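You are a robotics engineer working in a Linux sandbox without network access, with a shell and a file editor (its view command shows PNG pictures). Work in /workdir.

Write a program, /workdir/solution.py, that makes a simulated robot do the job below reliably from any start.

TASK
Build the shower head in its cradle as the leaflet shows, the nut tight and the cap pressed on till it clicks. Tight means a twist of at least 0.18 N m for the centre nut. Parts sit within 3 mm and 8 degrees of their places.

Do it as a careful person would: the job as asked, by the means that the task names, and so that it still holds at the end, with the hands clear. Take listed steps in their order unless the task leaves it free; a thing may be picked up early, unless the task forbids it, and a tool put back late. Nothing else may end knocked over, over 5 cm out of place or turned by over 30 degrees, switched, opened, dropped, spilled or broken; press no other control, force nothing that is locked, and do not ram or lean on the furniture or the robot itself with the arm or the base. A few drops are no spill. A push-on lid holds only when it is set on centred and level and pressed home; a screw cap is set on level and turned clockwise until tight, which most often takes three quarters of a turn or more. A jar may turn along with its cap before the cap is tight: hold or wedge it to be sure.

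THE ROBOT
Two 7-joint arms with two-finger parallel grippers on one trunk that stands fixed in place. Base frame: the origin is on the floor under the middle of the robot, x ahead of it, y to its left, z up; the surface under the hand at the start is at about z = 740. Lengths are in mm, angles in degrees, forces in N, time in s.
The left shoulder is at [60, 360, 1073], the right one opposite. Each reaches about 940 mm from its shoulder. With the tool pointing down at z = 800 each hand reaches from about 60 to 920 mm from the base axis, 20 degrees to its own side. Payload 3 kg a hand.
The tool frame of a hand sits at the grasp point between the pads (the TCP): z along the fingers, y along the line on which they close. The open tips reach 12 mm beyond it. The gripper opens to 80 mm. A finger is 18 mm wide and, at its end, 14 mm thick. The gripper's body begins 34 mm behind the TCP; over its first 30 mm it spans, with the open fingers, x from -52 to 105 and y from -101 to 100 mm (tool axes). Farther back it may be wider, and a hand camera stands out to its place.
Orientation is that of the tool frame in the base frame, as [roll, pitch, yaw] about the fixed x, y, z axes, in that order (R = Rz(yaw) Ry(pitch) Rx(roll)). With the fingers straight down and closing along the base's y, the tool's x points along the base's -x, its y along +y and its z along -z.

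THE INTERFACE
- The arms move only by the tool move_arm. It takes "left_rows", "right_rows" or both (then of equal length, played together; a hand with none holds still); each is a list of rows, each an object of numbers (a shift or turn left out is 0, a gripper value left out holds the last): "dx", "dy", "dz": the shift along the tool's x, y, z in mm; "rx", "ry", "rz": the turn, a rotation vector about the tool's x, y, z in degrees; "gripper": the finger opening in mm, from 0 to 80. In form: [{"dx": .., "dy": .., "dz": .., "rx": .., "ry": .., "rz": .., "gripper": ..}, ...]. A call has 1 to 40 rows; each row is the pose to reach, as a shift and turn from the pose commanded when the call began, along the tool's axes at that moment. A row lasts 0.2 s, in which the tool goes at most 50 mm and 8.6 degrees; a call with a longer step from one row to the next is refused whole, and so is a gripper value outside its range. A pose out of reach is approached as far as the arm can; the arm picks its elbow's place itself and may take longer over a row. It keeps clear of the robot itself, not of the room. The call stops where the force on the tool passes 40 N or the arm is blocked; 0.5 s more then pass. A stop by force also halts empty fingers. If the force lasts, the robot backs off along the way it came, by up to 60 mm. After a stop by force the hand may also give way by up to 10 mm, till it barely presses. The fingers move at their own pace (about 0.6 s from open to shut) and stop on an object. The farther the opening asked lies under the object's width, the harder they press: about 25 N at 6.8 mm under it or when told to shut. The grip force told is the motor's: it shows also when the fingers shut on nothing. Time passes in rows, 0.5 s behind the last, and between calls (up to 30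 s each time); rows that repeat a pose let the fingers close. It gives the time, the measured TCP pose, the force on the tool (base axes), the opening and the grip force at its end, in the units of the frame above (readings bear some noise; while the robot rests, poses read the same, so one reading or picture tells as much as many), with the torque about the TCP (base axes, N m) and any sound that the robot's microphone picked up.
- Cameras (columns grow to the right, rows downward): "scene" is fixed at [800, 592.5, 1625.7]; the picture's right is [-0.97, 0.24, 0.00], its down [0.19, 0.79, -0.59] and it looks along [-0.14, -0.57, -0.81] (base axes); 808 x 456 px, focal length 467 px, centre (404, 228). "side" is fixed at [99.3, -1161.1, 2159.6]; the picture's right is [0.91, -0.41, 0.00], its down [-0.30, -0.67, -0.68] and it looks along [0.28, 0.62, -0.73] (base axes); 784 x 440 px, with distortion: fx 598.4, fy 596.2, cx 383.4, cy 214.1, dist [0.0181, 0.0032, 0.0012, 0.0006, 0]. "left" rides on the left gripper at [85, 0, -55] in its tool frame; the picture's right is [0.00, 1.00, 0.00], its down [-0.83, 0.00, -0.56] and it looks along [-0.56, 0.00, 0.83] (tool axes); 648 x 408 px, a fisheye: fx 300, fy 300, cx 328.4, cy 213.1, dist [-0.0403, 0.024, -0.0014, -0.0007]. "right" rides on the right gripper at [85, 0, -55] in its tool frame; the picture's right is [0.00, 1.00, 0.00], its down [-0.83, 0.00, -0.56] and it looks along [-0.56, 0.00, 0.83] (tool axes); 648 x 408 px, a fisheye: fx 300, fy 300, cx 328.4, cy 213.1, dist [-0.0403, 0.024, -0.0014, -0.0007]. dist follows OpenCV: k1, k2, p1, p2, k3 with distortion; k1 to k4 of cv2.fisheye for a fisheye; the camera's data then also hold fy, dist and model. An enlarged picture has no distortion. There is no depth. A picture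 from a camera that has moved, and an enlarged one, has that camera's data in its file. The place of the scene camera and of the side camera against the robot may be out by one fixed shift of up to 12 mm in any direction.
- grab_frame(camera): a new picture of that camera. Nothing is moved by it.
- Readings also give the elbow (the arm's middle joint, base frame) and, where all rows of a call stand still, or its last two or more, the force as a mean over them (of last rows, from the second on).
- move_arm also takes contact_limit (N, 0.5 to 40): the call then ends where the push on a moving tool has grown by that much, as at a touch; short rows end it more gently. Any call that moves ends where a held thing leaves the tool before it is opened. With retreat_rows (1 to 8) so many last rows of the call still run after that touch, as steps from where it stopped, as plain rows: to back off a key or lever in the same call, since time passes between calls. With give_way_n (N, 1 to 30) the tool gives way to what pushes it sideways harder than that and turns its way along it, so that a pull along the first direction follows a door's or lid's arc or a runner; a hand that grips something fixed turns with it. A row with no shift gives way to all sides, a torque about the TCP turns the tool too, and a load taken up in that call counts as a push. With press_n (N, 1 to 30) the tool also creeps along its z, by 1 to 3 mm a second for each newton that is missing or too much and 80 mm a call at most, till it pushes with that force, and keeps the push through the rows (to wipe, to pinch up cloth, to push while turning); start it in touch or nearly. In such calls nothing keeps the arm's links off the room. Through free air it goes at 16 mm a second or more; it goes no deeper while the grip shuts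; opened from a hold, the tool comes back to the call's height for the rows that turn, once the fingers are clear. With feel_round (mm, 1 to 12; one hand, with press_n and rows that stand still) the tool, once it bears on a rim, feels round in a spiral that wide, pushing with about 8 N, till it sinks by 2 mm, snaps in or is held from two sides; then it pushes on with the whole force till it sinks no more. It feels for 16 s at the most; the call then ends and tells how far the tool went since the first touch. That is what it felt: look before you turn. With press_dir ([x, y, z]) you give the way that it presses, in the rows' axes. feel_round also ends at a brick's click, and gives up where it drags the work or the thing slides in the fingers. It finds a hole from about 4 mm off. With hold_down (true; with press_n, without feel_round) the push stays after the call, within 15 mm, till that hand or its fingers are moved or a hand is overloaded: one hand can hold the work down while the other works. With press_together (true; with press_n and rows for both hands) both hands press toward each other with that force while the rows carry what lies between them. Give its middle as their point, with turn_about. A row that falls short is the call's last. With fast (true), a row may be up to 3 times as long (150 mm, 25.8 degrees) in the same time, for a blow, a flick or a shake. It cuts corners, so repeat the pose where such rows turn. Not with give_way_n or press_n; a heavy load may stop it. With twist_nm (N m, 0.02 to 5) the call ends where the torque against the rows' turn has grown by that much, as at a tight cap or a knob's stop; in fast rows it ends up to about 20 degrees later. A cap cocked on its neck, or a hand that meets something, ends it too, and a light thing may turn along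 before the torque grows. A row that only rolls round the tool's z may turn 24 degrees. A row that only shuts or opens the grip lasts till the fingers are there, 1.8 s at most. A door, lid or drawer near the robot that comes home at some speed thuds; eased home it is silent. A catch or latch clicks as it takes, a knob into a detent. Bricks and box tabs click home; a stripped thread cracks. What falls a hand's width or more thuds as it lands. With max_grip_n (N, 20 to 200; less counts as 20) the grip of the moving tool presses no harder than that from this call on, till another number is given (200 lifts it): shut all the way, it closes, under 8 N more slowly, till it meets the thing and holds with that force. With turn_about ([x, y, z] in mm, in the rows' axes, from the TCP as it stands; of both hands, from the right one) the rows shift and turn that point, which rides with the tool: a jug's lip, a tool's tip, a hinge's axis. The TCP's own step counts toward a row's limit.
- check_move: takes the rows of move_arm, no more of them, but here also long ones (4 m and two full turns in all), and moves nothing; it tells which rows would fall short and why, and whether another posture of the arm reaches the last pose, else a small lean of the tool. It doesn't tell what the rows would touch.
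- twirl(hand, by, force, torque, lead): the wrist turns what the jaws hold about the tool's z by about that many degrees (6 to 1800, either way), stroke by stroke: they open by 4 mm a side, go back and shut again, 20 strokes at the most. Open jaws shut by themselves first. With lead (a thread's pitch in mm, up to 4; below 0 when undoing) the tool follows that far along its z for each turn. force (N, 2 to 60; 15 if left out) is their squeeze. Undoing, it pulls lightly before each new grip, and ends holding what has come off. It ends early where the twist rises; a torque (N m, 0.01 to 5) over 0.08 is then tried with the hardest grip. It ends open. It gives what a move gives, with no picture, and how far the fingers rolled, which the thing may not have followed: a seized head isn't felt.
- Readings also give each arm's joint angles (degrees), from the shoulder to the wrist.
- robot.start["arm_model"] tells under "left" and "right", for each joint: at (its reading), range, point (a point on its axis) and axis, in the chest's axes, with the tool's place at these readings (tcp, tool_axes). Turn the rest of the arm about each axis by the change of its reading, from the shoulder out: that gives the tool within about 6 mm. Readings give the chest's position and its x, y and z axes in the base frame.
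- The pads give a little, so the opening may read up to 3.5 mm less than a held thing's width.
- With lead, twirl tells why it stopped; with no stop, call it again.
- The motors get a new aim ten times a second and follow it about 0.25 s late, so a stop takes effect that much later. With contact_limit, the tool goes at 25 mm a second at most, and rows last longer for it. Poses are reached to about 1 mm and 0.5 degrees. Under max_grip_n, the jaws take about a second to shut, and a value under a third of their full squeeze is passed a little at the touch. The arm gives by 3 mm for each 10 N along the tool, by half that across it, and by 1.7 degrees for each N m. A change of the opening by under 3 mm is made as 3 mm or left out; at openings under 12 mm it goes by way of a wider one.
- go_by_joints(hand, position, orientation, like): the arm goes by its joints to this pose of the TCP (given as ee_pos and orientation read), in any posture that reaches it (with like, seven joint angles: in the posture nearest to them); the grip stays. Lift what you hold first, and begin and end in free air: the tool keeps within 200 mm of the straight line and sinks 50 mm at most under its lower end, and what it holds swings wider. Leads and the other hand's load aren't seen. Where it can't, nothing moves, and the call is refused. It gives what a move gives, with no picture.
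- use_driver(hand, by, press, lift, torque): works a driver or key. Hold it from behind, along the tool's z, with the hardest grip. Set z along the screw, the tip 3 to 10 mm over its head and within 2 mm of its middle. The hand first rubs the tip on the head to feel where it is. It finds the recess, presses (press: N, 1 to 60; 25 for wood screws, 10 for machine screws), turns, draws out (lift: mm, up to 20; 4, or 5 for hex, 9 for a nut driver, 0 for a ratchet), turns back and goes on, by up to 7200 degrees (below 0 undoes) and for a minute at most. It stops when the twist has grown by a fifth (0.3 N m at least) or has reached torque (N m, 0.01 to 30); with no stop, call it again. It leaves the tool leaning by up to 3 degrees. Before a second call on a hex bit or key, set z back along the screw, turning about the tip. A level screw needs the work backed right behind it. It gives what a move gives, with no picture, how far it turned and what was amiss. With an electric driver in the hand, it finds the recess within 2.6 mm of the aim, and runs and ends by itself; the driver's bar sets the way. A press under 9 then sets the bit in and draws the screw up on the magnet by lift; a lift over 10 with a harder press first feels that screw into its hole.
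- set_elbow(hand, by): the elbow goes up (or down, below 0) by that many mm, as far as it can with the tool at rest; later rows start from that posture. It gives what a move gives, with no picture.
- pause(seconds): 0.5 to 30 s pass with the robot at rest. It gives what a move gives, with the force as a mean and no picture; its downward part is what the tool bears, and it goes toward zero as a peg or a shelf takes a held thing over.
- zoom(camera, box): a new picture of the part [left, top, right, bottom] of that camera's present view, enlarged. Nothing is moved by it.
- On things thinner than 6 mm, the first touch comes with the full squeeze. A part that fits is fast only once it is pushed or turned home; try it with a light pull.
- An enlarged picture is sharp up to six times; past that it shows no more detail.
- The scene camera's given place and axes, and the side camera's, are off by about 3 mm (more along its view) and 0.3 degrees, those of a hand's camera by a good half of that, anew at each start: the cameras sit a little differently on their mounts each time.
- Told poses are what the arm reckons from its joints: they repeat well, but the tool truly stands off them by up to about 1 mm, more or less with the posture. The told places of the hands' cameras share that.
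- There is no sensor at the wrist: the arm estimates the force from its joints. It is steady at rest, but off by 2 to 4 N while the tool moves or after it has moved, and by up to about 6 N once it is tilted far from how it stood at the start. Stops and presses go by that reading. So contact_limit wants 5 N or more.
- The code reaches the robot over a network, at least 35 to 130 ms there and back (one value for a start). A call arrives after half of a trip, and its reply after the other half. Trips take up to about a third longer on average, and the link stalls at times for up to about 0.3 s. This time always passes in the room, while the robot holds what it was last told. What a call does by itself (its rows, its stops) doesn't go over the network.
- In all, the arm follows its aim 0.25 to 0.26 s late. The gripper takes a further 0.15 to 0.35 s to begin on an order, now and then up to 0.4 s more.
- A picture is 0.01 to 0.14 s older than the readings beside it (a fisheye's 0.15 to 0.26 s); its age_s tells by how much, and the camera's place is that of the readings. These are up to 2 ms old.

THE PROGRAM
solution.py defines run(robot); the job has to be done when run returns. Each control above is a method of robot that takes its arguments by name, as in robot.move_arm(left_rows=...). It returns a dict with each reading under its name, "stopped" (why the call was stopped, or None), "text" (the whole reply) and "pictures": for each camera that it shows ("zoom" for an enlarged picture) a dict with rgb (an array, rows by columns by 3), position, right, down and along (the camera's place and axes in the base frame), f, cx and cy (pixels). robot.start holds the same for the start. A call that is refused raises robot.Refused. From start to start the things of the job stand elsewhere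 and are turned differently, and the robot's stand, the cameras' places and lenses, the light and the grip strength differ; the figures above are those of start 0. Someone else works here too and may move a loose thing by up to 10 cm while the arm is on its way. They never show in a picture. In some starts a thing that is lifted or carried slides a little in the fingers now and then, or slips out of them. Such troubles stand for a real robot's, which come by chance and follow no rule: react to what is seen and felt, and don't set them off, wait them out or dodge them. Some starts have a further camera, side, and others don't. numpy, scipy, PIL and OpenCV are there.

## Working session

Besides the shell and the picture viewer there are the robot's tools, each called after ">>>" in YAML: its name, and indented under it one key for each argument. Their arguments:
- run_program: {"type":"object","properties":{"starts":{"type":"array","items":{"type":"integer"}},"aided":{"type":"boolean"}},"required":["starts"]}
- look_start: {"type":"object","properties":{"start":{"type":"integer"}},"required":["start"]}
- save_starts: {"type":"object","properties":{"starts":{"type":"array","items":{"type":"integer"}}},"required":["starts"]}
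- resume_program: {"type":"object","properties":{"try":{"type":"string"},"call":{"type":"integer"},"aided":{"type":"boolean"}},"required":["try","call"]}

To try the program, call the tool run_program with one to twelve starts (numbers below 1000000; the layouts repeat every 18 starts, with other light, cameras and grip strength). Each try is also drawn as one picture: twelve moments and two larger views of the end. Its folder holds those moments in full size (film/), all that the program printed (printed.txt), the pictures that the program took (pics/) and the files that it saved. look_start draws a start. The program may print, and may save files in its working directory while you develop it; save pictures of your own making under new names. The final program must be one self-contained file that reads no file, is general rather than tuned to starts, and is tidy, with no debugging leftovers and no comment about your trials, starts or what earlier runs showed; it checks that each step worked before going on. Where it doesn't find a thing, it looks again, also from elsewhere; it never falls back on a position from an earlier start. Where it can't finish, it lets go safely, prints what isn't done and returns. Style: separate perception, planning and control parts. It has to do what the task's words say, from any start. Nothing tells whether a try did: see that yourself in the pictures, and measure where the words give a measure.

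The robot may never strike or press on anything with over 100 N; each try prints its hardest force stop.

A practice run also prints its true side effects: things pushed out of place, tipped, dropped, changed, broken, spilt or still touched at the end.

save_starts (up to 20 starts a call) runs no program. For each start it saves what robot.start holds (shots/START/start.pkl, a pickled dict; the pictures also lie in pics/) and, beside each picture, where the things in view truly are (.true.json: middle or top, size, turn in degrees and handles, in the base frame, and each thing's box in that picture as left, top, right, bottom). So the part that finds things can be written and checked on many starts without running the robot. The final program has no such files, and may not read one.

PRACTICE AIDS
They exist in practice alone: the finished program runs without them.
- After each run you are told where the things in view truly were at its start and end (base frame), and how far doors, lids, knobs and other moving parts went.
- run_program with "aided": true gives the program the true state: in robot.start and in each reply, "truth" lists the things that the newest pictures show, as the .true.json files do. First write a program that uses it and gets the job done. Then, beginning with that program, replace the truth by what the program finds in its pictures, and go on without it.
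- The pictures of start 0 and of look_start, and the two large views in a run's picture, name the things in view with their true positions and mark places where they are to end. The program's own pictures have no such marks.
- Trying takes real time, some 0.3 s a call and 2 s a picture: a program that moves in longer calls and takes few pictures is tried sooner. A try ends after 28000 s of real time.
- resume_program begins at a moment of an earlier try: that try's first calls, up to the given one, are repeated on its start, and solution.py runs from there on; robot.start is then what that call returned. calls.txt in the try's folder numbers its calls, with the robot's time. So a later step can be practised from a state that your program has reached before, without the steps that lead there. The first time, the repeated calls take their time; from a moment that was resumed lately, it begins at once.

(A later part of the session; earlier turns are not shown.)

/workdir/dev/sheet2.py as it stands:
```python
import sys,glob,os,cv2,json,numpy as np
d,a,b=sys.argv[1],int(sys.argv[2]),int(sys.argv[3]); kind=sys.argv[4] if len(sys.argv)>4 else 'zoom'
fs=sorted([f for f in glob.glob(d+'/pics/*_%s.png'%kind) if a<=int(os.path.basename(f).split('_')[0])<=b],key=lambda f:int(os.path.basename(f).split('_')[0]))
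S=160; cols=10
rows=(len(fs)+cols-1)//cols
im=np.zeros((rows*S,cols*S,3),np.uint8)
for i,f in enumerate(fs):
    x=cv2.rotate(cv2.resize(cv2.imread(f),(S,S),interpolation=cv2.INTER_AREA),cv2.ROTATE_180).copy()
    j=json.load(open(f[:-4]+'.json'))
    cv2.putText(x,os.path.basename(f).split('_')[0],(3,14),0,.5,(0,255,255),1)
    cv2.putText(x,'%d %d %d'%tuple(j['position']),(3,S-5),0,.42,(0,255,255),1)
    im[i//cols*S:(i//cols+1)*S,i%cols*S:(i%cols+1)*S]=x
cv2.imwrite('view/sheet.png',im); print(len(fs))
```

View /workdir/view/a.png

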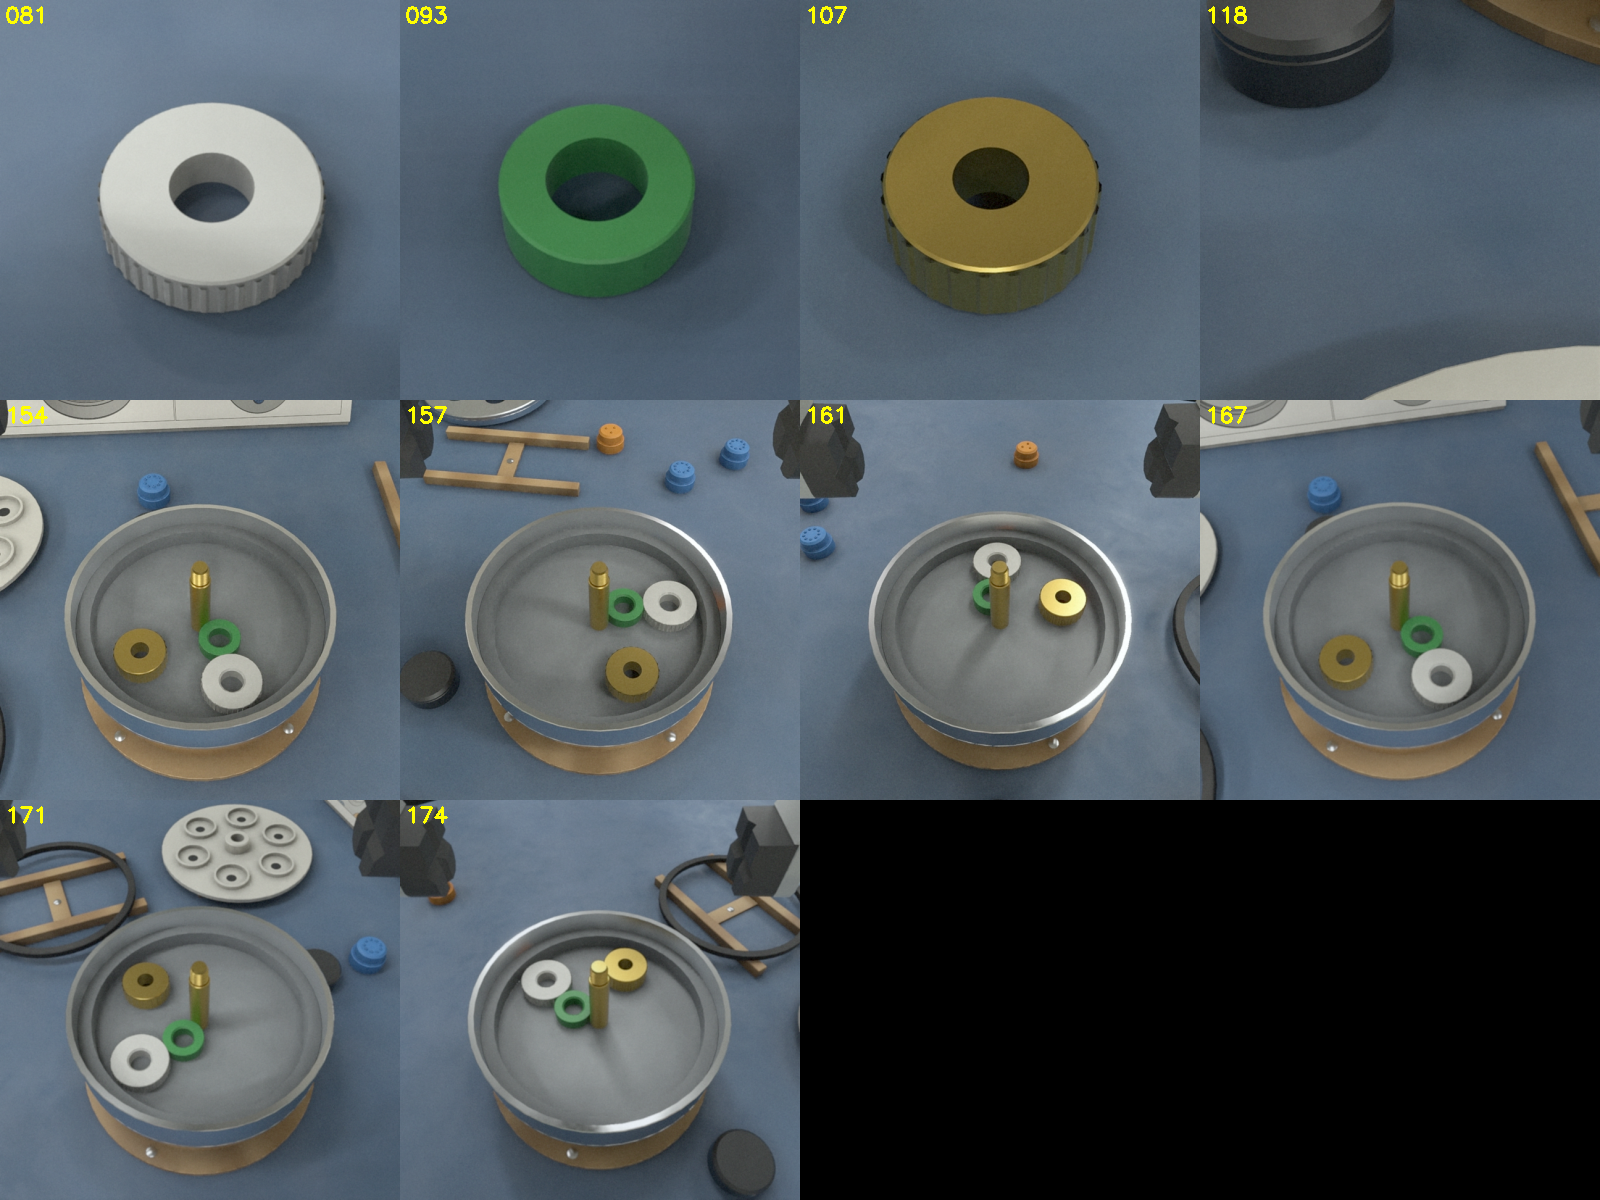

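```bash
cd /workdir; sed -n 1,95p dev/src/20_models.py; cat dev/src/30_fit.py
```

```text
# --------------------------------------------------------------- part models

POD_CIRCLE = 46.0       # radius on which the six sockets and holes lie
FLOOR, LEDGE, RIM, SHOULDER, POST_TOP = 49.0, 61.0, 75.0, 94.8, 106.0   # heights in the housing
CARRIER_PLATE = 3.8     # thickness of the carrier under its sockets
TABLE_GUESS = 740.0     # until the cameras have measured it
REST_HEIGHT = 10        # the wooden rests
LEAFLET_SLOPE, LEAFLET_HEIGHT = 2.0, 275.0


@dataclass(eq=False)
class Model:
    """A part as a body of revolution; all figures are (radius, height)."""
    name: str
    tint: str
    profile: list                               # outline of the solid
    edges: list                                 # circles that show as edges
    walls: list = field(default_factory=list)   # (radius, low, high) silhouettes
    sixfold: list = field(default_factory=list)  # circles round each socket or hole
    sockets: tuple = None                       # six raised rings
    grip: tuple = None                          # gripped wall's radius, finger tips' height
    grip_low: float = 1.2                       # lowest height that leaning tips may have
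    by_wall: bool = False                       # a ring that is pinched by its wall
    reversible: bool = False                    # the same either way up
    hull: list = None                           # outline round blades that one sees through

    CELL = 0.2

    def __post_init__(self):
        corners = np.array(self.profile, float)
        self.radius, self.height = corners.max(axis=0)
        self.bore = corners[:, 0].min()
        self.large = self.radius > 50
        self._core = cv2.erode(self._section(self.profile), np.ones((5, 5), np.uint8)).astype(bool)
        solid = self._section(self.hull or self.profile)
        self._tops = np.where(solid.any(axis=0),
                              (len(solid) - 1 - solid[::-1].argmax(axis=0)) * self.CELL, -np.inf)

    def _section(self, corners):
        cells = np.round(np.array(corners) / self.CELL).astype(np.int32)
        return cv2.fillPoly(np.zeros(cells.max(axis=0)[::-1] + 3, np.uint8), [cells], 1)

    @property
    def width(self):
        """What lies between the fingers."""
        return self.radius - self.bore if self.by_wall else 2 * self.grip[0]

    def encloses(self, points):
        """Which points of the part's frame lie well inside it."""
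        column = (np.hypot(points[..., 0], points[..., 1]) / self.CELL).astype(int)
        row = np.floor(points[..., 2] / self.CELL).astype(int)
        rows, columns = self._core.shape
        return (row >= 0) & self._core[np.clip(row, 0, rows - 1), np.minimum(column, columns - 1)]

    def top(self, radius):
        """Height of the upper surface at these radii; minus infinity beside the part."""
        return self._tops[np.minimum((radius / self.CELL).astype(int), len(self._tops) - 1)]

    def surface(self):
        """Points all over the part."""
        corners = np.array(self.hull or self.profile, float)
        stations = [station for start, end in zip(corners, np.roll(corners, 1, axis=0))
                    for station in np.linspace(start, end, math.ceil(abs(end - start)[0] / 9) + 1, endpoint=False)]
        return np.array([radius * direction(angle) + height * UP for radius, height in stations
                         for angle in np.linspace(0, 360, math.ceil(0.7 * radius), endpoint=False)])

    def outline(self, eye):
        """Points and tangents of the edges, for an eye given in the part's frame."""
        circles = [(np.zeros(3), *edge) for edge in self.edges]
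        circles += [(POD_CIRCLE * direction(angle), *edge)
                    for edge in self.sixfold for angle in range(0, 360, 60)]
        points, tangents = [], []
        for centre, radius, height in circles:
            count = int(np.clip(2.5 * radius, 20, 110)) if centre.any() else int(np.clip(4 * radius, 40, 110))
            angles = np.arange(count) * (2 * np.pi / count)
            out = np.stack([np.cos(angles), np.sin(angles), 0 * angles], axis=1)
            points.append(centre + radius * out + height * UP)
            tangents.append(np.cross(UP, out))
        distance = np.hypot(eye[0], eye[1])
        for radius, low, high in self.walls:
            if distance > 2 * radius:
                heights = np.arange(low + 0.7, high - 0.5, max(0.8, (high - low) / 24))
                for side in (-1, 1):
                    angle = heading(eye) + side * math.degrees(math.acos(radius / distance))
                    points.append(radius * direction(angle) + np.outer(heights, UP))
                    tangents.append(np.tile(UP, (len(heights), 1)))
        return np.concatenate(points), np.concatenate(tangents)


def ring(inner, outer, height):
    return [(inner, 0), (outer, 0), (outer, height), (inner, height)]



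# ---------------------------------------------------------------- perception

class View:
    """A picture with the pose and the lens of its camera."""

    def __init__(self, picture, frame):
        self.rgb = np.asarray(picture["rgb"])
        self.frame = frame
        self.eye = frame[:3, 3]
        self.focal = np.array([picture["f"], picture.get("fy", picture["f"])], float)
        self.centre = np.array([picture["cx"], picture["cy"]], float)
        self.model = picture.get("model")
        self.distortion = picture.get("dist")
        self.size = np.array(self.rgb.shape[1::-1])

    def project(self, points):
        local = (np.asarray(points, float) - self.eye) @ self.frame[:3, :3]
        depth = local[..., 2:]
        if self.model == "fisheye":
            radius = np.maximum(np.linalg.norm(local[..., :2], axis=-1, keepdims=True), 1e-9)
            angle = np.arctan2(radius, depth)
            bent = angle * np.polyval([*self.distortion[3::-1], 1.0], angle ** 2)
            plane = local[..., :2] * bent / radius
        else:
            plane = local[..., :2] / np.maximum(depth, 1e-3)
        return plane * self.focal + self.centre

    def contains(self, pixels, margin=3):
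        return np.all((pixels > margin) & (pixels < self.size - 1 - margin), axis=-1)

    def scale(self, point):
        """Pixels per mm at a point."""
        return self.focal[0] / max(np.linalg.norm(point - self.eye), 1.0)

    def edge_strength(self, pixels, normals, blur):
        """Contrast across the normals, less the contrast along the edge."""
        gx, gy = (sample(image, pixels) for image in gradients(self, float(blur)))
        nx, ny = normals[..., :1], normals[..., 1:]
        across = np.linalg.norm(gx * nx + gy * ny, axis=-1)
        along = np.linalg.norm(gx * ny - gy * nx, axis=-1)
        return np.maximum(across - 1.5 * along, 0.0)


@functools.lru_cache(maxsize=5)
def gradients(view, blur):
    smooth = cv2.GaussianBlur(np.sqrt(view.rgb.astype(np.float32) / 255 + 0.02), (0, 0), blur)
    return [cv2.Sobel(smooth, -1, *axis) * (blur / 8) for axis in ((1, 0), (0, 1))]


def sample(image, pixels):
    """Interpolated values of an image at an array of pixel places of any shape."""
    flat = np.asarray(pixels, np.float32).reshape(-1, 2)
    count, width = len(flat), 1024
    flat = np.pad(flat, ((0, -count % width + width), (0, 0))).reshape(-1, width, 2)
    values = cv2.remap(image, flat, None, cv2.INTER_LINEAR)
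    return values.reshape(-1, *image.shape[2:])[:count].reshape(*pixels.shape[:-1], *image.shape[2:])


def visible_outline(view, thing, blockers):
    """The edge points and tangents of a thing that nothing hides, in its own frame."""
    points, tangents = thing.model.outline(apply(inverse(thing.pose), view.eye))
    places = apply(thing.pose, points)
    seen = view.contains(view.project(places), margin=6)
    rays = view.eye - places[seen]
    rays /= np.linalg.norm(rays, axis=1, keepdims=True)
    steps = np.concatenate([np.arange(0.8, 20, 0.8), np.arange(20, 170, 1.6)])
    steps = steps[steps < np.linalg.norm(view.eye - thing.middle) - 10]
    paths = places[seen, None] + steps[:, None] * rays[:, None]
    hidden = np.zeros(len(paths), bool)
    for blocker in [thing, *blockers]:
        hidden |= blocker.encloses(paths).any(axis=1)
    seen[seen] = ~hidden
    return points[seen], tangents[seen]


@dataclass
class Fit:
    pose: np.ndarray
    support: float      # share of the visible outline that lies on edges of the picture
    count: int          # number of visible outline points


class EdgeFit:
    """Finds the pose of a thing by laying its outline on the edges of a picture.

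    `spread` is the doubt about the guess: shifts along and turns about `axes`.
    """
    BLURS = np.array([1.0, 1.5, 2.3, 3.5, 5.5, 8.0])
    FAINT = 0.004       # weakest contrast that counts as an edge

    def __init__(self, view, thing, spread, blockers=(), axes=np.eye(3)):
        self.view, self.thing, self.blockers, self.axes = view, thing, blockers, axes
        self.spread = np.maximum(np.array(spread, float), 1e-3)
        self.scale = view.scale(thing.middle)

    def solve(self):
        change = np.zeros(6)
        for improve in (self._search, self._polish):
            moved = Thing(self.thing.model, self._poses(change[None])[0])
            self.points, self.tangents = visible_outline(self.view, moved, self.blockers)
            if len(self.points) < 15:
                return Fit(self.thing.pose, 0.0, 0)
            change = improve(change)
        tolerance = max(1.3, 0.22 * self.scale)
        offsets, strengths, _ = self._nearest_edges(change, 2.5 * tolerance)
        support = np.mean((np.abs(offsets) < tolerance) & (strengths > self.FAINT))
        return Fit(self._poses(change[None])[0], float(support), len(self.points))

    def _poses(self, changes):
        changes = changes * self.spread
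        turns = turn(changes[:, 3:] @ self.axes.T)
        middle, guess = self.thing.middle, self.thing.pose
        poses = np.tile(np.eye(4), (len(changes), 1, 1))
        poses[:, :3, :3] = turns @ guess[:3, :3]
        poses[:, :3, 3] = middle + changes[:, :3] @ self.axes.T + turns @ (guess[:3, 3] - middle)
        return poses

    def _pixels(self, changes, points):
        return self.view.project(apply_each(self._poses(changes), points))

    def _normals(self, change):
        along = (self._pixels(change[None], self.points + 0.05 * self.tangents)
                 - self._pixels(change[None], self.points))[0]
        along /= np.linalg.norm(along, axis=1, keepdims=True) + 1e-12
        return along[:, ::-1] * [1, -1]

    def _search(self, mean):
        """Cross-entropy search, from a blurred picture to a sharp one."""
        random = np.random.default_rng(0)
        covariance = np.eye(6)
        chosen = slice(None, None, max(1, len(self.points) // 220))
        for stage in range(14):
            changes = random.multivariate_normal(mean, covariance, 900 if stage == 0 else 260)
            changes[0] = mean
            pixels, normals = self._pixels(changes, self.points[chosen]), self._normals(mean)[chosen]
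            scatter = np.sqrt(np.mean(np.sum((pixels - pixels[0]) * normals, axis=-1) ** 2))
            if scatter < 0.6:
                break
            blur = self.BLURS[np.abs(self.BLURS - scatter / 3.5).argmin()]
            strength = self.view.edge_strength(pixels, normals, blur)
            scores = np.mean(strength / (strength + 0.02), axis=1) - 0.002 * np.sum(changes ** 2, axis=1)
            best = changes[np.argsort(-scores)[:24]]
            weights = np.log(25 / np.arange(1, 25))
            mean = np.average(best, axis=0, weights=weights)
            covariance = 0.8 * np.cov(best.T, aweights=weights) + 0.2 * covariance
        return mean

    def _nearest_edges(self, change, reach):
        """For each outline point: how far off the nearest edge lies, its strength, and the normal."""
        pixels, normals = self._pixels(change[None], self.points)[0], self._normals(change)
        steps = np.linspace(-reach, reach, 2 * int(4 * reach) + 1)
        strength = self.view.edge_strength(pixels[:, None] + steps[:, None] * normals[:, None],
                                           normals[:, None], 1.0)
        strength = ndimage.gaussian_filter1d(strength, 1.5, axis=1, mode="nearest")
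        peaks = np.zeros_like(strength)
        inner = strength[:, 1:-1]
        peaks[:, 1:-1] = inner * ((inner >= strength[:, :-2]) & (inner > strength[:, 2:]))
        best = np.argmax(peaks * np.exp(-2 * (steps / reach) ** 2), axis=1)
        return steps[best], peaks[np.arange(len(best)), best], normals

    def _polish(self, change):
        """Gauss-Newton steps toward the nearest edges."""
        noise = max(0.7, 0.1 * self.scale)
        for reach in noise * np.array([5, 4, 3, 3, 3]):
            offsets, strengths, normals = self._nearest_edges(change, reach)
            pixels = self._pixels(np.vstack([change, change + 1e-3 * np.eye(6)]), self.points)
            slopes = np.sum((pixels[1:] - pixels[0]) * normals, axis=-1).T / 1e-3
            weights = strengths ** 2 / (strengths ** 2 + (2 * self.FAINT) ** 2)
            weights = weights / (noise ** 2 + offsets ** 2) * min(1.0, 40 / len(offsets))
            change = change + np.linalg.solve(slopes.T @ (weights[:, None] * slopes) + np.eye(6),
                                              slopes.T @ (weights * offsets) - change)
        return change


def best_fit(view, thing, spreads, blockers=(), axes=np.eye(3)):
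    """Tries ever wider doubts about a guess until the outline fits well."""
    best = None
    for spread in spreads:
        fit = EdgeFit(view, thing, spread, blockers, axes).solve()
        if best is None or fit.support > best.support + 0.06:
            best = fit
        if best.support > 0.8:
            break
    return best


def camera_frame(picture):
    axes = np.array([picture["right"], picture["down"], picture["along"]], float).T
    return pose(picture["position"], Rotation.from_matrix(axes).as_matrix())
```

```bash
cd /workdir; python3 - <<'EOF'
import cv2,numpy as np
d='runs/028_start202/pics/'
def g(k,cx,cy):
    x=cv2.rotate(cv2.imread(d+k+'_zoom.png'),cv2.ROTATE_180); s=x.shape[0]/400; cx,cy=int(cx*s),int(cy*s)
    x=x[cy-100:cy+100,cx-100:cx+100]; return cv2.resize(x,(500,500),interpolation=cv2.INTER_CUBIC)
cv2.imwrite('view/a.png',np.hstack([g('154',225,262),g('157',245,205),g('171',160,250)]))
EOF
cat dev/src/40_detect.py
```

```text
# Log brightness, redness and blueness against the table top: mean and spread.
TINTS = {
    "table": ((-0.10, 0.01, -0.01), (0.40, 0.055, 0.065)),
    "pale": ((0.50, 0.19, -0.23), (0.30, 0.06, 0.07)),
    "dark": ((-0.65, 0.16, -0.19), (0.25, 0.06, 0.07)),
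    "green": ((-0.06, -0.44, -0.66), (0.35, 0.17, 0.17)),
    "blue": ((0.10, -0.34, 0.23), (0.35, 0.10, 0.08)),
    "red": ((-0.21, 0.95, -0.27), (0.35, 0.27, 0.12)),
    "brass": ((0.00, 0.35, -0.90), (0.45, 0.075, 0.20)),
    "orange": ((0.12, 0.65, -1.03), (0.35, 0.10, 0.18)),
    "wood": ((0.22, 0.39, -0.52), (0.30, 0.06, 0.08)),
}


def colour_features(rgb):
    red, green, blue = np.moveaxis(np.log(cv2.GaussianBlur(rgb.astype(np.float32), (0, 0), 0.8) + 6), -1, 0)
    return np.stack([(red + green + blue) / 3, red - green, blue - green], axis=-1)


def table_colour(features, seed=None):
    """The commonest colour among the features, or the one nearest to the seed."""
    colour = np.median(features, axis=0) if seed is None else seed
    for _ in range(3):
        near = np.linalg.norm((features - colour)[:, 1:], axis=1) < 0.09
        if near.sum() > 200:
            colour = np.median(features[near], axis=0)
    return colour


def tint_shares(features):
    """How likely each tint is, for features that are taken against the table."""
    likelihoods = []
    for mean, spread in TINTS.values():
        distance = np.sum(((features - np.float32(mean)) / np.float32(spread)) ** 2, axis=-1)
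        likelihoods.append((1 + distance / 8) ** -5.5 / np.prod(spread, dtype=np.float32))
    likelihoods = np.stack(likelihoods, axis=-1)
    return likelihoods / likelihoods.sum(axis=-1, keepdims=True)


def widened(mask, size):
    return ndimage.maximum_filter(mask, size)


def opened(mask, size):
    """The mask without what is narrower than `size` cells."""
    return widened(ndimage.minimum_filter(mask, size), size)


class TopView:
    """The tints of the work area as seen from above, put together from hand pictures."""
    CELL = 2
    SIDE = 684      # how far to either side parts are looked for
    SHAPE = tuple(AREA_SIZE // CELL)
    PLACES = np.moveaxis(np.indices(SHAPE, float), 0, -1) * CELL + AREA_CORNER

    def __init__(self, views, table):
        self.views, self.table = views, table
        self._layers = {}
        self._shares, colours = [], []
        for view in views:
            features = colour_features(view.rgb)
            pixels, weights = self._footprint(view, 0)
            colours.append(table_colour(sample(features, pixels[weights > 0.1])))
            self._shares.append(tint_shares(features - colours[-1]).astype(np.float16))
        self.tint = np.median(colours, axis=0)      # of the table top

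    def _footprint(self, view, height):
        points = np.dstack([self.PLACES, np.full(self.SHAPE, self.table + height)])
        local = (points - view.eye) @ view.frame[:3, :3]
        pixels = view.project(points)
        clear = (view.contains(pixels) & (local[..., 1] < 0.22 * local[..., 2])     # short of the fingers
                 & (np.hypot(local[..., 0], local[..., 1]) < 1.5 * local[..., 2]))  # within the lens
        steepness = (view.eye[2] - points[..., 2]) / np.linalg.norm(local, axis=-1)
        return pixels, clear * steepness ** 10

    def layer(self, height):
        """The share of each tint, and the cells that were seen, for things of this height."""
        if height not in self._layers:
            total, weight = np.zeros((*self.SHAPE, len(TINTS)), np.float32), np.zeros(self.SHAPE, np.float32)
            for view, shares in zip(self.views, self._shares):
                pixels, weights = self._footprint(view, height)
                seen = weights > 0
                columns, rows = np.round(pixels[seen]).astype(int).T
                total[seen] += shares[rows, columns] * weights[seen, None]
                weight += weights
            shares = np.moveaxis(total / np.maximum(weight, 1e-9)[..., None], -1, 0)
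            self._layers[height] = dict(zip(TINTS, shares)), weight > 0.01
        return self._layers[height]

    def ring_mean(self, values, seen, inner, outer):
        """For each cell, the mean of the values seen in a ring round it."""
        reach = math.ceil(outer / self.CELL)
        radii = self.CELL * np.hypot(*np.mgrid[-reach:reach + 1, -reach:reach + 1])
        kernel = np.float32((radii >= inner) & (radii <= outer))
        total, count = (cv2.filter2D(np.float32(image), -1, kernel / kernel.sum(), borderType=cv2.BORDER_CONSTANT)
                        for image in (values * seen, seen))
        return total / np.maximum(count, 0.75)

    def peaks(self, scores, least, spacing):
        """Places of the best scores, the best first."""
        scores, found = cv2.GaussianBlur(scores, (0, 0), 0.8), []
        while scores.max() > least and len(found) < 6:
            place = self.PLACES[np.unravel_index(scores.argmax(), self.SHAPE)]
            found.append(place)
            scores[self.disc(place, spacing)] = 0
        return found

    def disc(self, place, radius):
        return np.sum((self.PLACES - place[:2]) ** 2, axis=-1) < radius ** 2

    def candidates(self, model, allowed=True):
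        """Where the model's tint fills its shape and not its surroundings."""
        height = {HOUSING: RIM, SEAL: 14}.get(model, 12 if model.height > 14 else 7)
        shares, seen = self.layer(height)
        own, radius = shares[model.tint], model.radius
        if model is SEAL:
            scores = self.ring_mean(own, seen, 66, 74) - np.maximum(self.ring_mean(own, seen, 48, 58),
                                                                    self.ring_mean(own, seen, 82, 90))
        elif model.large:
            own = own + shares["dark"]
            scores = (self.ring_mean(own, seen, 0.8 * radius, radius - 2)
                      - self.ring_mean(own, seen, radius + 2, radius + 12))
            scores = np.minimum(scores, self.ring_mean(own, seen, 12, 30))
        else:
            scores = (self.ring_mean(own, seen, model.bore, 0.9 * radius)
                      - self.ring_mean(own, seen, radius + 5, radius + 12))
        return self.peaks(scores * allowed, 0.3, 1.5 * radius)

    def hole_yaw(self, place):
        """The turn of the six holes or sockets of a disc."""
        shares, _ = self.layer(12)
        angles = np.radians(np.arange(0, 360, 3))
        circle = np.stack([np.cos(angles), np.sin(angles)], axis=1)
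        cells = (place + np.multiply.outer(POD_CIRCLE + np.array([-3, 0, 3]), circle) - AREA_CORNER) / self.CELL
        pale = sample(np.ascontiguousarray(shares["pale"]), cells[..., ::-1]).mean(axis=0)
        return math.degrees(np.angle(np.sum(-pale * np.exp(6j * angles)))) / 6

    def confirm(self, model, place, blockers):
        """Fits a large thing's outline in the picture that shows it best."""
        height = 0 if model is HOUSING else 5
        guess = Thing(model, upright([*place, self.table + height], self.hole_yaw(place) if model.sixfold else 0))
        rim = [guess.middle + model.radius * direction(angle) for angle in range(0, 360, 30)]

        def worth(view):
            pixels = view.project(rim)
            shown = np.mean(view.contains(pixels) & (pixels[:, 1] < view.centre[1] + 0.25 * view.focal[1]))
            return shown ** 2 * view.scale(guess.middle)

        spread = [5, 5, 6, 0.3, 0.3, 0] if model is HOUSING else [4, 4, 5, 4, 4, 3 * bool(model.sixfold)]
        return max((EdgeFit(view, guess, spread, blockers).solve()
                    for view in sorted(self.views, key=worth)[-2:]),
                   key=lambda fit: fit.support * min(fit.count, 250))

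    def find_housing(self):
        fits = [self.confirm(HOUSING, place, []) for place in self.candidates(HOUSING)[:3]]
        best = max(fits, key=lambda fit: fit.support, default=None)
        return Thing(HOUSING, pose(best.pose[:3, 3])) if best and best.support > 0.6 else None

    def bulk(self, things):
        """The cells that are neither table nor these things: the leaflet, the floor, the unseen."""
        shares, seen = self.layer(7)
        other = ~seen | (shares["table"] < 0.5) | (np.abs(self.PLACES[..., 1]) > self.SIDE)
        for thing in things:
            other &= ~self.disc(thing.middle, thing.model.radius * (1.5 if thing.model is HOUSING else 1.1))
        return opened(~opened(~other, 5), 33)

    def backdrop(self, things):
        """The cells from which on something tall, such as the leaflet, rises behind the table top."""
        bulk = self.bulk(things)
        foot = bulk & self.layer(7)[1] & np.maximum.accumulate(~bulk, axis=0)
        return np.maximum.accumulate(opened(foot, 5), axis=0)

    def find_parts(self, wanted, housing, missed=()):
        """The loose parts in view, for a list of the models that are still to be fitted.

        Places where a thing was `missed` before come last.
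        """
        options = []
        for model in [model for model in (SEAL, CARRIER, FACE) if model in wanted]:
            for place in self.candidates(model, ~self.disc(housing.middle, 110))[:3]:
                fit = self.confirm(model, place, [housing])
                if fit.support > 0.55 and fit.count > 100:
                    options.append((fit.support, Thing(model, fit.pose)))
        things = []
        for _, thing in sorted(options, key=lambda option: -option[0]):
            if all(other.model is not thing.model and apart(other.pose, thing.pose) > 40 for other in things):
                things.append(thing)
        known = [housing, *things]
        allowed = ~widened(self.bulk(known) | self.backdrop(known), 9)
        allowed &= ~self.disc(housing.middle, HOUSING.radius + 8)
        for thing in things:
            if thing.model is not SEAL:
                allowed &= ~self.disc(thing.middle, thing.model.radius - 10)
        for model in dict.fromkeys(wanted):
            if not model.large:
                found = [Thing(model, pose([*place, self.table])) for place in self.candidates(model, allowed)]
                found.sort(key=lambda thing: sum(other.model is model and apart(other.pose, thing.pose) < 15
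                                                 for other in missed))
                things += found[:wanted.count(model)]
        return things

    def fixtures(self, things):
        """Heights over the table of what stands there besides these things."""
        shares, seen = self.layer(REST_HEIGHT)
        wood = seen & (shares["wood"] + shares["brass"] + shares["orange"] > 0.4)
        for thing in things:
            if thing.model is HOUSING or not thing.model.large:
                wood &= ~self.disc(thing.middle, thing.model.radius + 2)
        backdrop = self.backdrop([thing for thing in things if thing.model.large])
        slope = np.minimum(LEAFLET_SLOPE * self.CELL * np.cumsum(backdrop, axis=0), LEAFLET_HEIGHT)
        return np.maximum(REST_HEIGHT * opened(wood, 3), widened(slope, 3))

    def room(self):
        """For each cell, how far the bare table top reaches round it."""
        shares, seen = self.layer(7)
        return self.CELL * ndimage.distance_transform_edt(seen & ~opened(shares["table"] < 0.5, 3))
```

View /workdir/view/a.png

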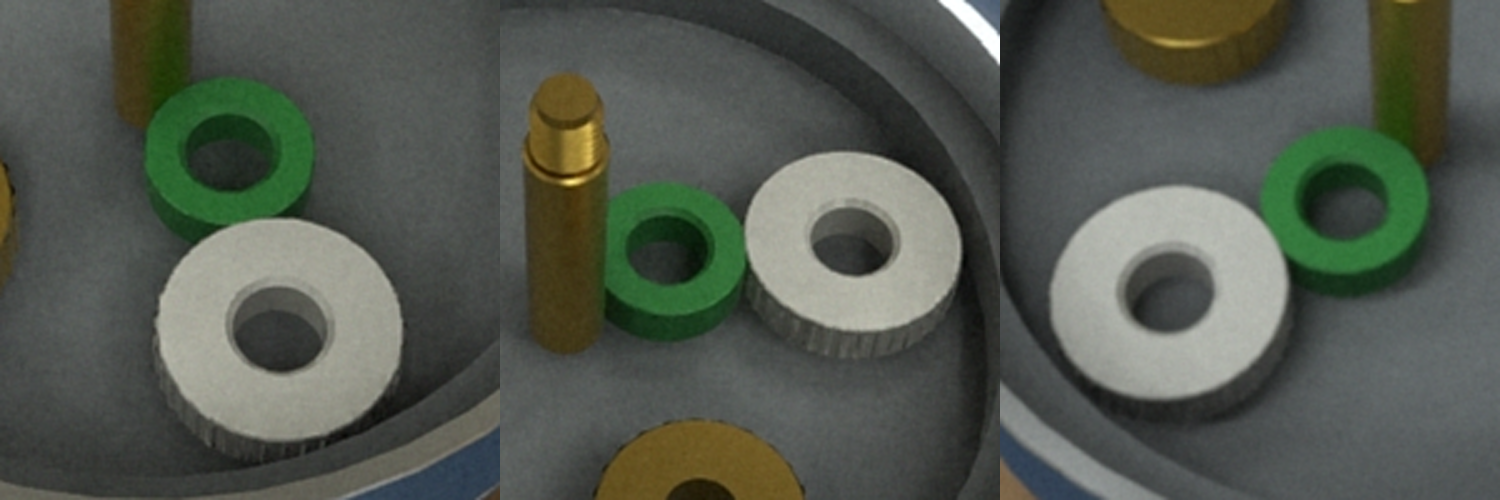

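```bash
cd /workdir; python3 dev/sheet2.py runs/044_start627064 60 520; cat dev/e7.py | head -60; cat dev/thunt.py | head -50; cat dev/src/10_base.py | sed -n 1,111p
```

```text
44
def experiment(robot):
    now = robot.start
    S, K, N = min(CASES.items(), key=lambda c: abs(c[0] - now['t']))[1]
    robot.start = _pk.load(open('/workdir/shots/%d/start.pkl' % S, 'rb'))
    f = Fitter(robot)
    for h in f.hands: h._read(now)
    f.world = w = f.lookout.find_world()
    for step in STEPS[:K]: w.add_fitted(Thing(step.model, w.seat(step)), step)
    f.survey()
    for step in STEPS[K:K + N]: f.bring_in(step)
    f.clear_hands()
CASES={152:(7,1,1),546:(13,9,1)}
import sys,time,glob,pickle,json,re
for f in sorted(glob.glob('dev/src/[1-5]*.py')): exec(open(f).read())
np.set_printoptions(precision=1,suppress=True,linewidth=170)
MODELS={m.name:m for m in (STRAINER,LIMITER,SEAL,CARRIER,RAIN_POD,MIST_POD,TURBINE,FACE,NUT,CAP)}
def mk(v): return View(dict(rgb=v['rgb'],f=v['f'],fy=v['fy'],cx=v['cx'],cy=v['cy'],model=v['model'],dist=v['dist']),v['frame'])
CASES={201:[('rain pod',625,-30,799,0),('mist pod',None),('trim cap',None)],
202:[('strainer',607,-116,793,0),('flow limiter',635,-111,793,0),('centre nut',626,-64,795,0),('turbine',None)],
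203:[('seal',619,-102,786,37),('turbine',693,-23,813,88),('pod carrier',None),('centre nut',None)],
204:[('seal',613,36,782,40),('strainer',682,-78,793,0),('rain pod',677,-107,802,105)],
205:[('pod carrier',718,115,792,45),('mist pod',647,-26,799,0),('strainer',None),('seal',None)],
206:[('pod carrier',714,240,756,7),('spray face',None),('mist pod',None),('trim cap',None)],
207:[('rain pod',613,-75,825,21),('mist pod',669,-88,824,104),('turbine',642,-104,827,32),('spray face',None)],
209:[('strainer',616,-1,793,0),('flow limiter',612,-65,819,0),('centre nut',642,20,795,0),('trim cap',677,14,797,180)]}
for s in [int(a) for a in sys.argv[1:]] or CASES:
    D=pickle.load(open('runs/028_start%d/drop.pkl'%s,'rb'))
    w=World(Thing(HOUSING,D['h'])); w.fitted=[Thing(MODELS[n],p) for n,p in D['fitted']]
    sv=[mk(v) for v in D['views'] if v['kind']=='survey']
    tv=TopView(sv,w.table); w.update(tv)
    for c in CASES[s]:
        m=MODELS[c[0]]
        V=[mk(v) for v in D['views'] if v['kind']==('whole' if m.large else 'zoom')][:3]
        t=time.time()
        known=[x for x in w.things() if not (m.large and x.model is m)]
        ter=Terrain(w.table,w.fixtures,known)
        H=Hunt(V,m,tv.tint,known,lambda p:ter.overlap(p,1))
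        p=H.find(w.housing.middle,HOUSING.radius+m.radius*m.large)
        print(s,c,'%.1fs'%(time.time()-t),'|',' ; '.join('%.2f/%.2f %s t%.0f'%(a,c,b.middle.round().astype(int),tilt_of(b.pose)) for a,b,c in H.results),'' if p is None else 'FOUND',flush=True)
"""Assemble a shower head in its cradle with a two-armed robot.

Sections: geometry, part models, perception, planning, control, the job.
Lengths are in mm, angles in degrees, forces in N.  A pose is a 4 x 4 matrix;
the frame of a part lies in the middle of its underside, z along its axis.
"""
import contextlib
import functools
import itertools
import math
import re
from dataclasses import dataclass, field

import cv2
import numpy as np
from scipy import ndimage
from scipy.optimize import least_squares
from scipy.spatial.transform import Rotation


# ------------------------------------------------------------------ geometry

UP = np.array([0.0, 0.0, 1.0])
AREA_CORNER, AREA_SIZE = np.array([220, -720]), np.array([940, 1440])    # what the maps cover


def pose(position=(0, 0, 0), rotation=None):
    matrix = np.eye(4)
    matrix[:3, 3] = position
    if rotation is not None:
        matrix[:3, :3] = rotation
    return matrix


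def turn(vector):
    """Rotation matrix of a rotation vector."""
    return Rotation.from_rotvec(np.array(vector, float), degrees=True).as_matrix()


def turn_vector(rotation):
    return Rotation.from_matrix(rotation).as_rotvec(degrees=True)


def inverse(frame):
    return pose(-frame[:3, :3].T @ frame[:3, 3], frame[:3, :3].T)


def apply(frame, points):
    return np.asarray(points, float) @ frame[:3, :3].T + frame[:3, 3]


def apply_each(frames, points):
    frames = np.reshape(frames, (-1, 4, 4))
    return points @ frames[:, :3, :3].transpose(0, 2, 1) + frames[:, None, :3, 3]


def batches(frames, points):
    """The frames in lots that are small enough to hold the points of all at once."""
    return np.array_split(frames, len(frames) * len(points) // 150_000 + 1)


def shifted(frame, shift):
    return pose(shift) @ frame


def raised(frame, height):
    return shifted(frame, UP * height)


def upright(position, yaw=0.0):
    return pose(position, turn(UP * yaw))


def turned(frame, angle):
    """A pose turned about its own z."""
    return frame @ upright((0, 0, 0), angle)


def wrap(angle, period=360.0):
    return (angle + period / 2) % period - period / 2


def unit(vectors):
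    return vectors / np.linalg.norm(vectors, axis=-1, keepdims=True)


def heading(vectors):
    return np.degrees(np.arctan2(vectors[..., 1], vectors[..., 0]))


def direction(angle):
    return np.array([math.cos(math.radians(angle)), math.sin(math.radians(angle)), 0.0])


def yaw_of(frame):
    return heading(frame[:3, 0])


def tilt_of(frame):
    return math.degrees(math.acos(np.clip(frame[2, 2], -1, 1)))


def apart(a, b):
    """Horizontal distance between the origins of two poses."""
    return float(np.linalg.norm(a[:2, 3] - b[:2, 3]))


def pointing(yaw, lean=0.0):
    """Tool rotation with the fingers down, the hand camera facing `yaw`,
    and the fingers swung toward `yaw` by `lean`."""
    return turn(UP * yaw) @ turn([0, -lean, 0]) @ np.diag([-1.0, 1.0, -1.0])
```

View /workdir/view/sheet.png

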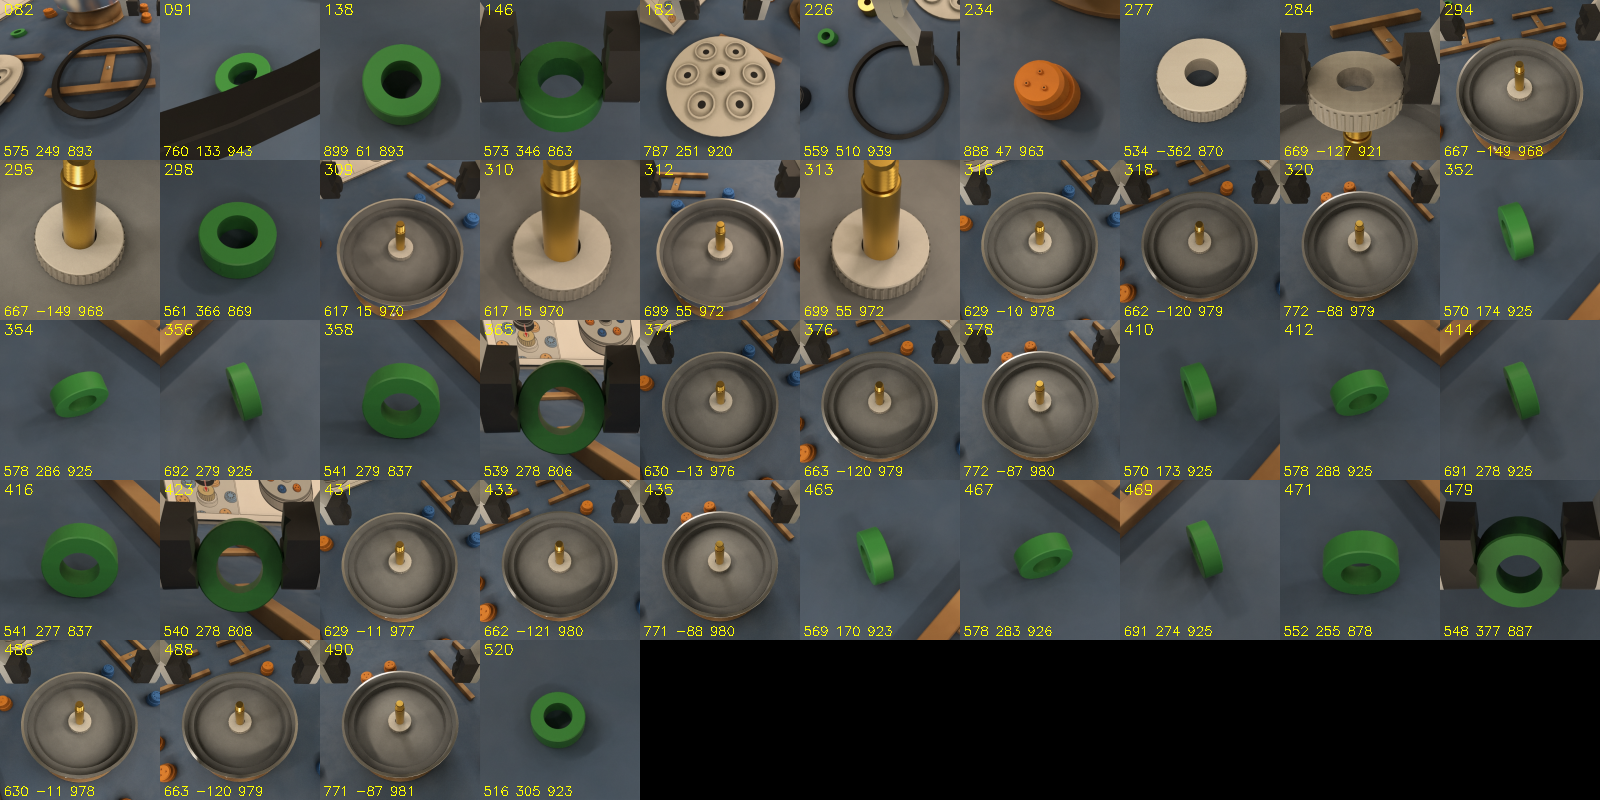

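```bash
cd /workdir; ls; ls dev dev/src; wc -l dev/src/*.py; diff -r dev/src dev/old/src_044 && echo same; cmp solution.py dev/old/solution_044.py && echo solsame
```

```text
dev
log.txt
pics
runs
shots
solution.py
start0
view
dev:
build.sh
cal2.pkl
cal_cam.pkl
cal_tool.pkl
col.pkl
colstat.py
e1.py
e10.py
e11.py
e12.py
e13.py
e2.py
e3.py
e4.py
e5.py
e6.py
e7.py
e8.py
e9.py
ehead.py
geo.py
h2.py
hooks.py
hough.py
leaf.py
lg.sh
lib0.py
meas.py
meas2.py
meas3.py
mkworlds.py
mont.py
nut.py
nutstat.py
old
ortho.py
resume.py
search.py
search2.py
sheet2.py
src
stat.py
stuck.pkl
sub.py
t305.py
tdet.py
tfit.py
thunt.py
tmove.py
tnudge.py
tplan.py
trake.py
tstray.py
wl.py
worlds.pkl
wview.py
yawline.py

dev/src:
10_base.py
20_models.py
30_fit.py
35_calib.py
40_detect.py
45_stray.py
50_plan.py
55_grasp.py
60_control.py
70_job.py
   111 dev/src/10_base.py
   219 dev/src/20_models.py
   191 dev/src/30_fit.py
    23 dev/src/35_calib.py
   218 dev/src/40_detect.py
    85 dev/src/45_stray.py
    72 dev/src/50_plan.py
   504 dev/src/55_grasp.py
   208 dev/src/60_control.py
   556 dev/src/70_job.py
  2187 total
same
solsame
```

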